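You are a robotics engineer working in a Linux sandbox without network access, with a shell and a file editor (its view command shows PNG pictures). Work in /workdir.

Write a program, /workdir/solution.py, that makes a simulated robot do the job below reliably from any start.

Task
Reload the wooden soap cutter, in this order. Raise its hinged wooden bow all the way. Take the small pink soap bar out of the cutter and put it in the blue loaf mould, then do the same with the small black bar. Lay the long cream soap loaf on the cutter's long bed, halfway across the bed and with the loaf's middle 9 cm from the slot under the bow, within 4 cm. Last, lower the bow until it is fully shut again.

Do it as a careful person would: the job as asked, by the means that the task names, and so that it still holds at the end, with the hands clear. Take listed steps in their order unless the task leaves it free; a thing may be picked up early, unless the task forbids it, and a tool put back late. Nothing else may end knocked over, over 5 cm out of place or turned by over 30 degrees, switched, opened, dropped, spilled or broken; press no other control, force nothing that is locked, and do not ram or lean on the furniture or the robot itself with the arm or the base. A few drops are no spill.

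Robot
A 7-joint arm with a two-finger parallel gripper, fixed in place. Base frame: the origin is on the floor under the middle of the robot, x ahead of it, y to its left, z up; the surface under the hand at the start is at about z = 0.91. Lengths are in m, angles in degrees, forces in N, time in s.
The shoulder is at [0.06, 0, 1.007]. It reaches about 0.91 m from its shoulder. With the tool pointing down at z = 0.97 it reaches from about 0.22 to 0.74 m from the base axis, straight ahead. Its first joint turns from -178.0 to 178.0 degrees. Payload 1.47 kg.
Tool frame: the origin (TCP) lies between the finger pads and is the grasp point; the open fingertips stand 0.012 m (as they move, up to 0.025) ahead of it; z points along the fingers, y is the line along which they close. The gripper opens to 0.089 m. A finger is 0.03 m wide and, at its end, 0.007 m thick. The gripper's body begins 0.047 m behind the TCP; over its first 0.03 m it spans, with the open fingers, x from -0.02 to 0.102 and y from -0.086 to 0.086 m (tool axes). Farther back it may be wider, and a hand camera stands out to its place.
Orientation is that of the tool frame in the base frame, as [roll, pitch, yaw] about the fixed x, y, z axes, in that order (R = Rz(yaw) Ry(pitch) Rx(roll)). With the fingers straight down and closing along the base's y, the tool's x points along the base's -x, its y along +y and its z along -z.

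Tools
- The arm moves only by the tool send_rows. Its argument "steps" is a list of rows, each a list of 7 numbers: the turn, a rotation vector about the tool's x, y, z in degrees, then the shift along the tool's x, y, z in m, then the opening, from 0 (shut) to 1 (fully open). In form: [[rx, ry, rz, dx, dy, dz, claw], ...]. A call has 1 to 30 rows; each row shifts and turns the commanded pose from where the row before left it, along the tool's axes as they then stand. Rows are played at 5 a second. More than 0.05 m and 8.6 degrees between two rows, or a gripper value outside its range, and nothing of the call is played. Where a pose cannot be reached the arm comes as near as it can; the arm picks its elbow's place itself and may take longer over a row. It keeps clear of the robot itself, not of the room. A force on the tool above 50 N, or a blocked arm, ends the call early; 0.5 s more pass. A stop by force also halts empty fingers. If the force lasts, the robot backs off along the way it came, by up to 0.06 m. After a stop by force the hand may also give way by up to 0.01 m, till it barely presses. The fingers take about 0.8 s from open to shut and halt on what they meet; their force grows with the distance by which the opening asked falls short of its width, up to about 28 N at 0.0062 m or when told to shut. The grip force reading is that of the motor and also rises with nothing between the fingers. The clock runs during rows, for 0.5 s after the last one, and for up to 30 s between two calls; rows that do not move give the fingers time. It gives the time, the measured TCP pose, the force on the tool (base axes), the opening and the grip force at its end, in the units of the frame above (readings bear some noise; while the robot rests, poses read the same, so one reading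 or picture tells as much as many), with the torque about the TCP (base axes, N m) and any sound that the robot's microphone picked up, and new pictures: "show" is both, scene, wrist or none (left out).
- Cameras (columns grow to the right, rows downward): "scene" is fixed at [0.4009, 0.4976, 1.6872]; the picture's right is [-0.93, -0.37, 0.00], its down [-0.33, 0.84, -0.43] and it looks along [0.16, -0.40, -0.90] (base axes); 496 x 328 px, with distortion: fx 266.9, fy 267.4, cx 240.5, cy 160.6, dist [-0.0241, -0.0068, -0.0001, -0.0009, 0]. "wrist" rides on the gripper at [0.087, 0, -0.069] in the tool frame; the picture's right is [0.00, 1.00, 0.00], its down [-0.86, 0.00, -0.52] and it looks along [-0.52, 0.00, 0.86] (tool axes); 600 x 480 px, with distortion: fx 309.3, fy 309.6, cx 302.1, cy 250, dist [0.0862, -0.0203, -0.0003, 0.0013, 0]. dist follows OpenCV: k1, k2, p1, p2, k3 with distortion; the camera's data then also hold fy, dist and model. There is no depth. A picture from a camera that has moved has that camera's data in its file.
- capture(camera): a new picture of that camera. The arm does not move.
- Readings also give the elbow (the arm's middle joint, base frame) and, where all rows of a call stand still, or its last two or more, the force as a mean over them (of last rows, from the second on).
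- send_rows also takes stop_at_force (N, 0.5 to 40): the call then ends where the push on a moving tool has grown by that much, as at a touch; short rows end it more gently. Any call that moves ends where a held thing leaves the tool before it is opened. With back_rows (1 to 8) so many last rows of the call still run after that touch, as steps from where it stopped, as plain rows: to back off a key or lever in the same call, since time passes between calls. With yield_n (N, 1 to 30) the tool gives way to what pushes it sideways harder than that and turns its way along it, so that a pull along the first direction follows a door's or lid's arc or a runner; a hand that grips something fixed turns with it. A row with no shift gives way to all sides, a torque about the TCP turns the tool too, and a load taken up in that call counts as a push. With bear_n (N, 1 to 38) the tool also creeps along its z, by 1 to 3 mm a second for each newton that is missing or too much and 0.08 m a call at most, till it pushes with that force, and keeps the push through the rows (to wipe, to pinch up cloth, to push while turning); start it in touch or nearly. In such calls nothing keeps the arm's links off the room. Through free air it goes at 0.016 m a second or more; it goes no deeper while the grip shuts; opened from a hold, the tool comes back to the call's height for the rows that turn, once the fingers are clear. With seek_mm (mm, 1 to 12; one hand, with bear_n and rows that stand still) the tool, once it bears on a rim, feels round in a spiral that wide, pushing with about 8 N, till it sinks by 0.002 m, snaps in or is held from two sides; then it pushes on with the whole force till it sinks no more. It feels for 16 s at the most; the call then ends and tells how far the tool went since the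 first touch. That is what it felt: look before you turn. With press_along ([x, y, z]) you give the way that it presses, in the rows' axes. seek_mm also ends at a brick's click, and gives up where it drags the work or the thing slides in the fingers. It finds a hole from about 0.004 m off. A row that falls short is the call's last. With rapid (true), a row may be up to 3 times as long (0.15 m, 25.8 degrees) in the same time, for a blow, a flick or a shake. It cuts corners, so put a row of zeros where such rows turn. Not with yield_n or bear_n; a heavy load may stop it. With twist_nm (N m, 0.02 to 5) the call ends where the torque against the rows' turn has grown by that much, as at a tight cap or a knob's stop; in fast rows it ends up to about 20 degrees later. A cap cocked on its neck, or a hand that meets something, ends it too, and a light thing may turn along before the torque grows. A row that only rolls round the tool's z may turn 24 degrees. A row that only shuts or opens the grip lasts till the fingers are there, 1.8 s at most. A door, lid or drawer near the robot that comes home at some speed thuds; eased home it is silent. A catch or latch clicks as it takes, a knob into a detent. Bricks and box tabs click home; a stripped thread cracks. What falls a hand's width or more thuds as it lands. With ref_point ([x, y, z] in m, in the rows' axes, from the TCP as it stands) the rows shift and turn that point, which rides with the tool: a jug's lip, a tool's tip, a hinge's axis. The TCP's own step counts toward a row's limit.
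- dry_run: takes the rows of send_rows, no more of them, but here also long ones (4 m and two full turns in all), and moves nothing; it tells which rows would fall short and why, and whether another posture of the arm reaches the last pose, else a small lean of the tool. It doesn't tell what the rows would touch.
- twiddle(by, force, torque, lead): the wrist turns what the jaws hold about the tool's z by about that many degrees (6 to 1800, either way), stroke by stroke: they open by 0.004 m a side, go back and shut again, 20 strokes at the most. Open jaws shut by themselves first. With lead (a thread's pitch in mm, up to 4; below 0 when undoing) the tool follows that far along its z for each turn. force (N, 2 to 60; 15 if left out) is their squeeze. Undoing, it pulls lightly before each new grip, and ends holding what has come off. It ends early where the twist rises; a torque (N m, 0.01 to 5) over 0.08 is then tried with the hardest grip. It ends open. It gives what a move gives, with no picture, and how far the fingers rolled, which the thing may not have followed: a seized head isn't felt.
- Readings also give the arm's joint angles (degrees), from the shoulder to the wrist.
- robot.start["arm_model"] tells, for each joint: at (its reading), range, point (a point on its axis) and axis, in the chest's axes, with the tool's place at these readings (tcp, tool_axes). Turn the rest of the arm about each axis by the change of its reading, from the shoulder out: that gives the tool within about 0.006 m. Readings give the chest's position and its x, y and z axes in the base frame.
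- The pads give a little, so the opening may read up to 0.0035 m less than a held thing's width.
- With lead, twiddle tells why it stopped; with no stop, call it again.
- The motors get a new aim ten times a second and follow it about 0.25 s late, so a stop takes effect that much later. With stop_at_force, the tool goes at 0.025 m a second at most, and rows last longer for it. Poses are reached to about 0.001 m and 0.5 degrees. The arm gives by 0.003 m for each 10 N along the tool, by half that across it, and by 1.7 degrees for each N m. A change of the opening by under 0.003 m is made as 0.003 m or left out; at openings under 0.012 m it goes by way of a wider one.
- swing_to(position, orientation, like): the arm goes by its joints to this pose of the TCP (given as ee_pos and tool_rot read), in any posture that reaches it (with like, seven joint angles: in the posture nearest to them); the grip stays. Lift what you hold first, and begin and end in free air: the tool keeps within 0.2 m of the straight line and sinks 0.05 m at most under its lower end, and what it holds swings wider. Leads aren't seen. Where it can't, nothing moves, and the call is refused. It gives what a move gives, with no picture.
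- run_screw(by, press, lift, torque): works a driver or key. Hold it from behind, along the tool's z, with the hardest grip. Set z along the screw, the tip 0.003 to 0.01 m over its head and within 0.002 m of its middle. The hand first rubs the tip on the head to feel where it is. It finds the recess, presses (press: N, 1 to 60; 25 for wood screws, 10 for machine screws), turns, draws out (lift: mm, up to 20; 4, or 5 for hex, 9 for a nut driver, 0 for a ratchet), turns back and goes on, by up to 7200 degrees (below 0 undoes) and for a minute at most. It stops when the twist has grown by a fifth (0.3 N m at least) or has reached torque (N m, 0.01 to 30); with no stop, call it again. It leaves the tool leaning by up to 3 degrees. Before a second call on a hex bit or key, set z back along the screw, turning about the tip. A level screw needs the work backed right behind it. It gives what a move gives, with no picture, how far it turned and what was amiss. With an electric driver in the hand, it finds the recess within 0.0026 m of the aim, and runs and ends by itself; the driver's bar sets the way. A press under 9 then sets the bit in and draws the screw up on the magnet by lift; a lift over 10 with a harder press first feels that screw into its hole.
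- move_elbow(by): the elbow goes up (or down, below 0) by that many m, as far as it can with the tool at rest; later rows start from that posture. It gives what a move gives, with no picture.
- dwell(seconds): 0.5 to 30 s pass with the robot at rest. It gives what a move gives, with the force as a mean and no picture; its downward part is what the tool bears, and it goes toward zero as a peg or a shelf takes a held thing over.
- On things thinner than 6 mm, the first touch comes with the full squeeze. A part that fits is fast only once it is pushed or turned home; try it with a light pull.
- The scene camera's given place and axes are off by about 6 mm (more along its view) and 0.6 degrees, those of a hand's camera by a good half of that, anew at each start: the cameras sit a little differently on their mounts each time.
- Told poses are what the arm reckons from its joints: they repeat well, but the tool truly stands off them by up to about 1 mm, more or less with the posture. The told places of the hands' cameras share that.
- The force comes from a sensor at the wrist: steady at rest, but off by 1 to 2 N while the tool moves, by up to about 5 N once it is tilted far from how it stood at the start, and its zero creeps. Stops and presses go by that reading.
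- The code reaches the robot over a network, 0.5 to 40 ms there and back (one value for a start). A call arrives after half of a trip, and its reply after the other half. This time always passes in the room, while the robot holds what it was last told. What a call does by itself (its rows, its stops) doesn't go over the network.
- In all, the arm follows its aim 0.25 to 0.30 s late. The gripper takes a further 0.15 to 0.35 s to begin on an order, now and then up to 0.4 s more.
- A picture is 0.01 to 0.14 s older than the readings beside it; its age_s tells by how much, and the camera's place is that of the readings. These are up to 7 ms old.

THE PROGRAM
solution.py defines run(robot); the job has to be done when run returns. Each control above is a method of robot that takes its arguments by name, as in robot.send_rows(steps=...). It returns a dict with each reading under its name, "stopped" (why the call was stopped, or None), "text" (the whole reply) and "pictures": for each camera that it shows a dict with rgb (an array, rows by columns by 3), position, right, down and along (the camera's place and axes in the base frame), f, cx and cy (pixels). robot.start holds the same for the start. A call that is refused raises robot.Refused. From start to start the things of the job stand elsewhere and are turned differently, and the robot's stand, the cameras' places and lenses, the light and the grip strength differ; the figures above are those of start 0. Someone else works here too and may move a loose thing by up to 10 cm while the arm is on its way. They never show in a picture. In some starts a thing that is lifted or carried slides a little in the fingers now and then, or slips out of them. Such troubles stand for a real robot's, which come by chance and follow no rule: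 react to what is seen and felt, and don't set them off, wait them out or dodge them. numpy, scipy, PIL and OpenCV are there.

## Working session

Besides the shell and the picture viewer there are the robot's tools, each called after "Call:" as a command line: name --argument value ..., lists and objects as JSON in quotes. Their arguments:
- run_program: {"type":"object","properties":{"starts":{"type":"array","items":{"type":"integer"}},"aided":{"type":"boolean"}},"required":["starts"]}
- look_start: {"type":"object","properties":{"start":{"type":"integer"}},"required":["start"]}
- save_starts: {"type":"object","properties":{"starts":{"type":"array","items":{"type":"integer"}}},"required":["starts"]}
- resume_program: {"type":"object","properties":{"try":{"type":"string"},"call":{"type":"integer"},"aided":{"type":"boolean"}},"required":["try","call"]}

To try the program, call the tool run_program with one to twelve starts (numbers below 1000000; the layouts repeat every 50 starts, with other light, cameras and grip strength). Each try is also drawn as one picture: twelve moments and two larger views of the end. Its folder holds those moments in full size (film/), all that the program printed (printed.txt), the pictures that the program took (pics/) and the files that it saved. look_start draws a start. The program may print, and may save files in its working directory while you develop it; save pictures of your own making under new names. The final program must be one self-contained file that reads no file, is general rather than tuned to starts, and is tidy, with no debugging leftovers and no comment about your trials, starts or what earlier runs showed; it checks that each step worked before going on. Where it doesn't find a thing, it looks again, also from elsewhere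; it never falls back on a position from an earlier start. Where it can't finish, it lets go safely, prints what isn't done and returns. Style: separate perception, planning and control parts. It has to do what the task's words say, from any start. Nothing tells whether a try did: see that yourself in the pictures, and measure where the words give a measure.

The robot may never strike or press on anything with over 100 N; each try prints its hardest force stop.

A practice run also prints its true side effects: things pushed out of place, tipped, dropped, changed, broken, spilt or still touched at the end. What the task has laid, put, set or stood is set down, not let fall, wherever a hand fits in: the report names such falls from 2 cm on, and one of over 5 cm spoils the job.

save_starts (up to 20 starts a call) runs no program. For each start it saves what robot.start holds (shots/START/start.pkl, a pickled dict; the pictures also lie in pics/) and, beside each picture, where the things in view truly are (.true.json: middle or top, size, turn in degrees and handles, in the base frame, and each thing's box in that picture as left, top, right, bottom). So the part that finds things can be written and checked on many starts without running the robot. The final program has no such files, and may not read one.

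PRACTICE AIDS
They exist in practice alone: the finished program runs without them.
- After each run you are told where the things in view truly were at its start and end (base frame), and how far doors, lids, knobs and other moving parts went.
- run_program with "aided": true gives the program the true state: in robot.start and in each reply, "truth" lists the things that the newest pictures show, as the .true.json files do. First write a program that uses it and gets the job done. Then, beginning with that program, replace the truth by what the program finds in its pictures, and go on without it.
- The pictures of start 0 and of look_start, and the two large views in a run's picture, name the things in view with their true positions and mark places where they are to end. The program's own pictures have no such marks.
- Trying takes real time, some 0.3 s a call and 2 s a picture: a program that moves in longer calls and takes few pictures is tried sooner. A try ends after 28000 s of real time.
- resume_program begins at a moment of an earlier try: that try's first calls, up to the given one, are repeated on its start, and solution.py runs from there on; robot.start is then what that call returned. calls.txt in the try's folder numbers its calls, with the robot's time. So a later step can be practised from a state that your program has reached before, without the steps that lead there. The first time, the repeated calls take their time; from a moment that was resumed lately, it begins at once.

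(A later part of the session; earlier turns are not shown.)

View /workdir/runs/026_start45/film.png

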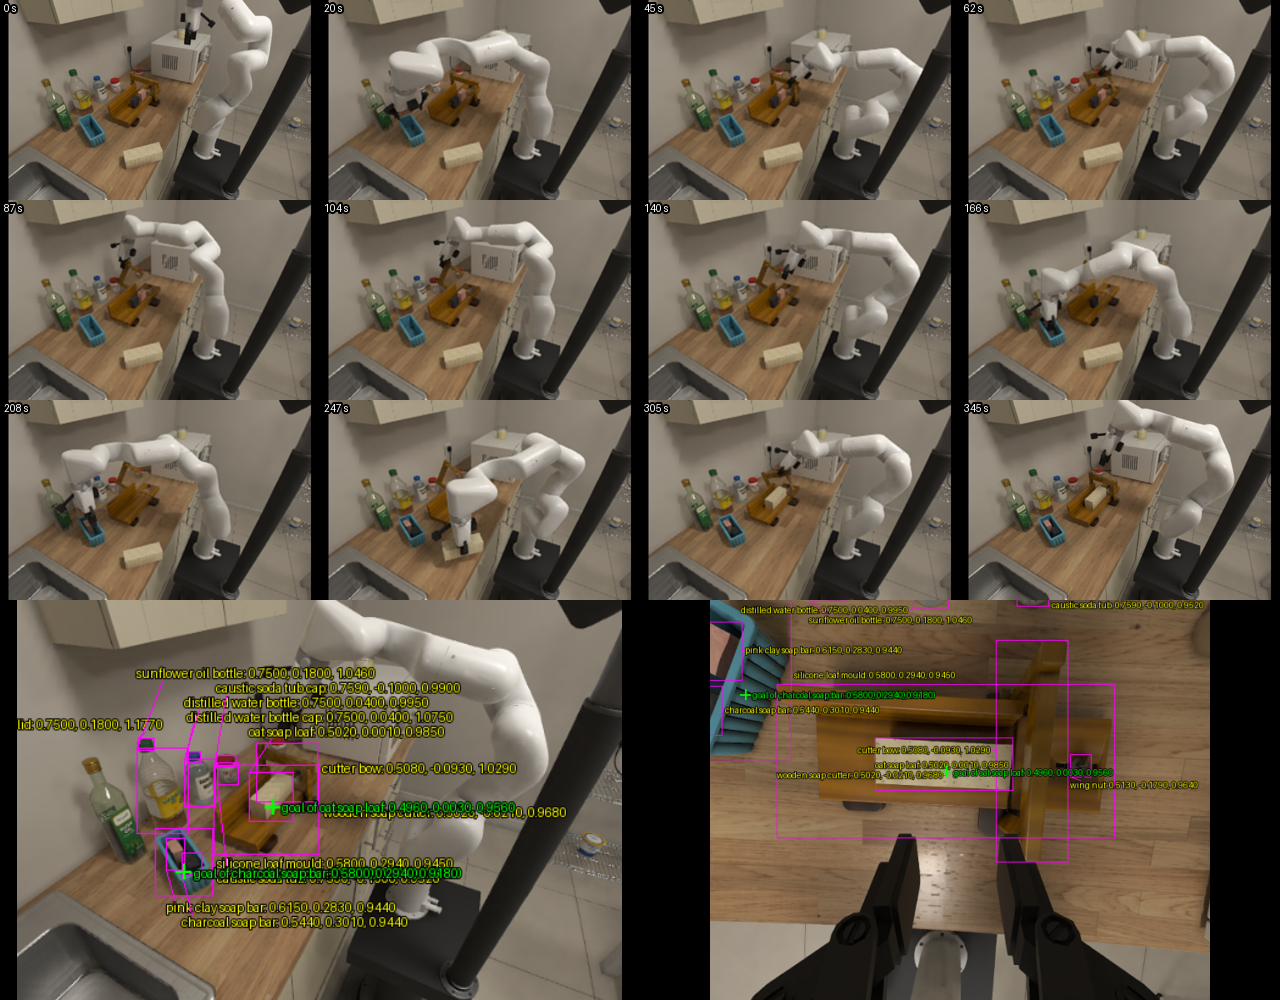

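View /workdir/runs/026_start47/film.png

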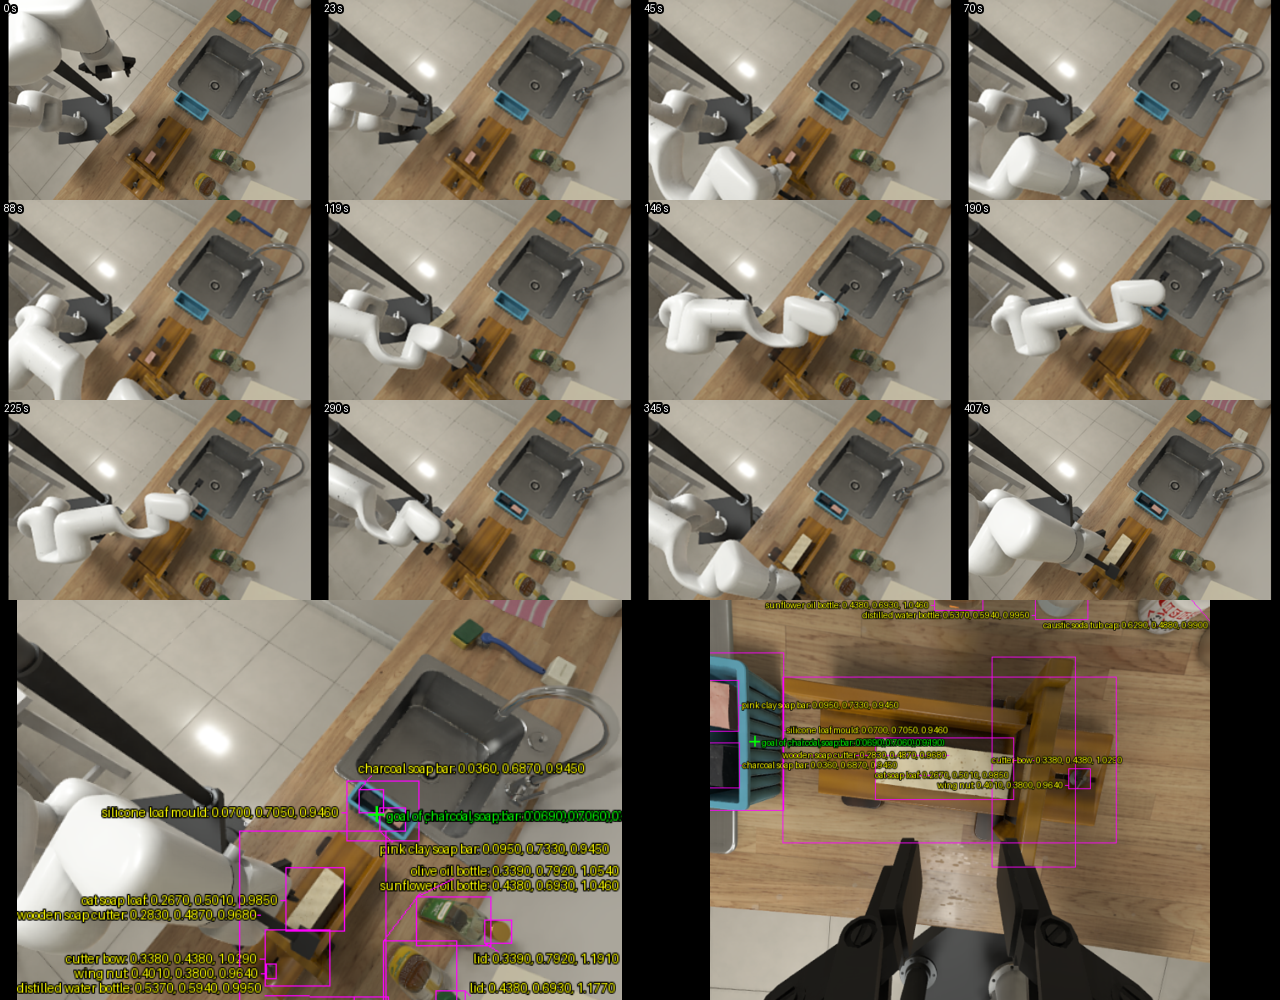

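```bash
cd /workdir && for s in 40 41 42 43 44 45 46 47 48 49; do cmp solution.py runs/026_start$s/solution.py && echo same $s; done
```

```text
same 40
same 41
same 42
same 43
same 44
same 45
same 46
same 47
same 48
same 49
```

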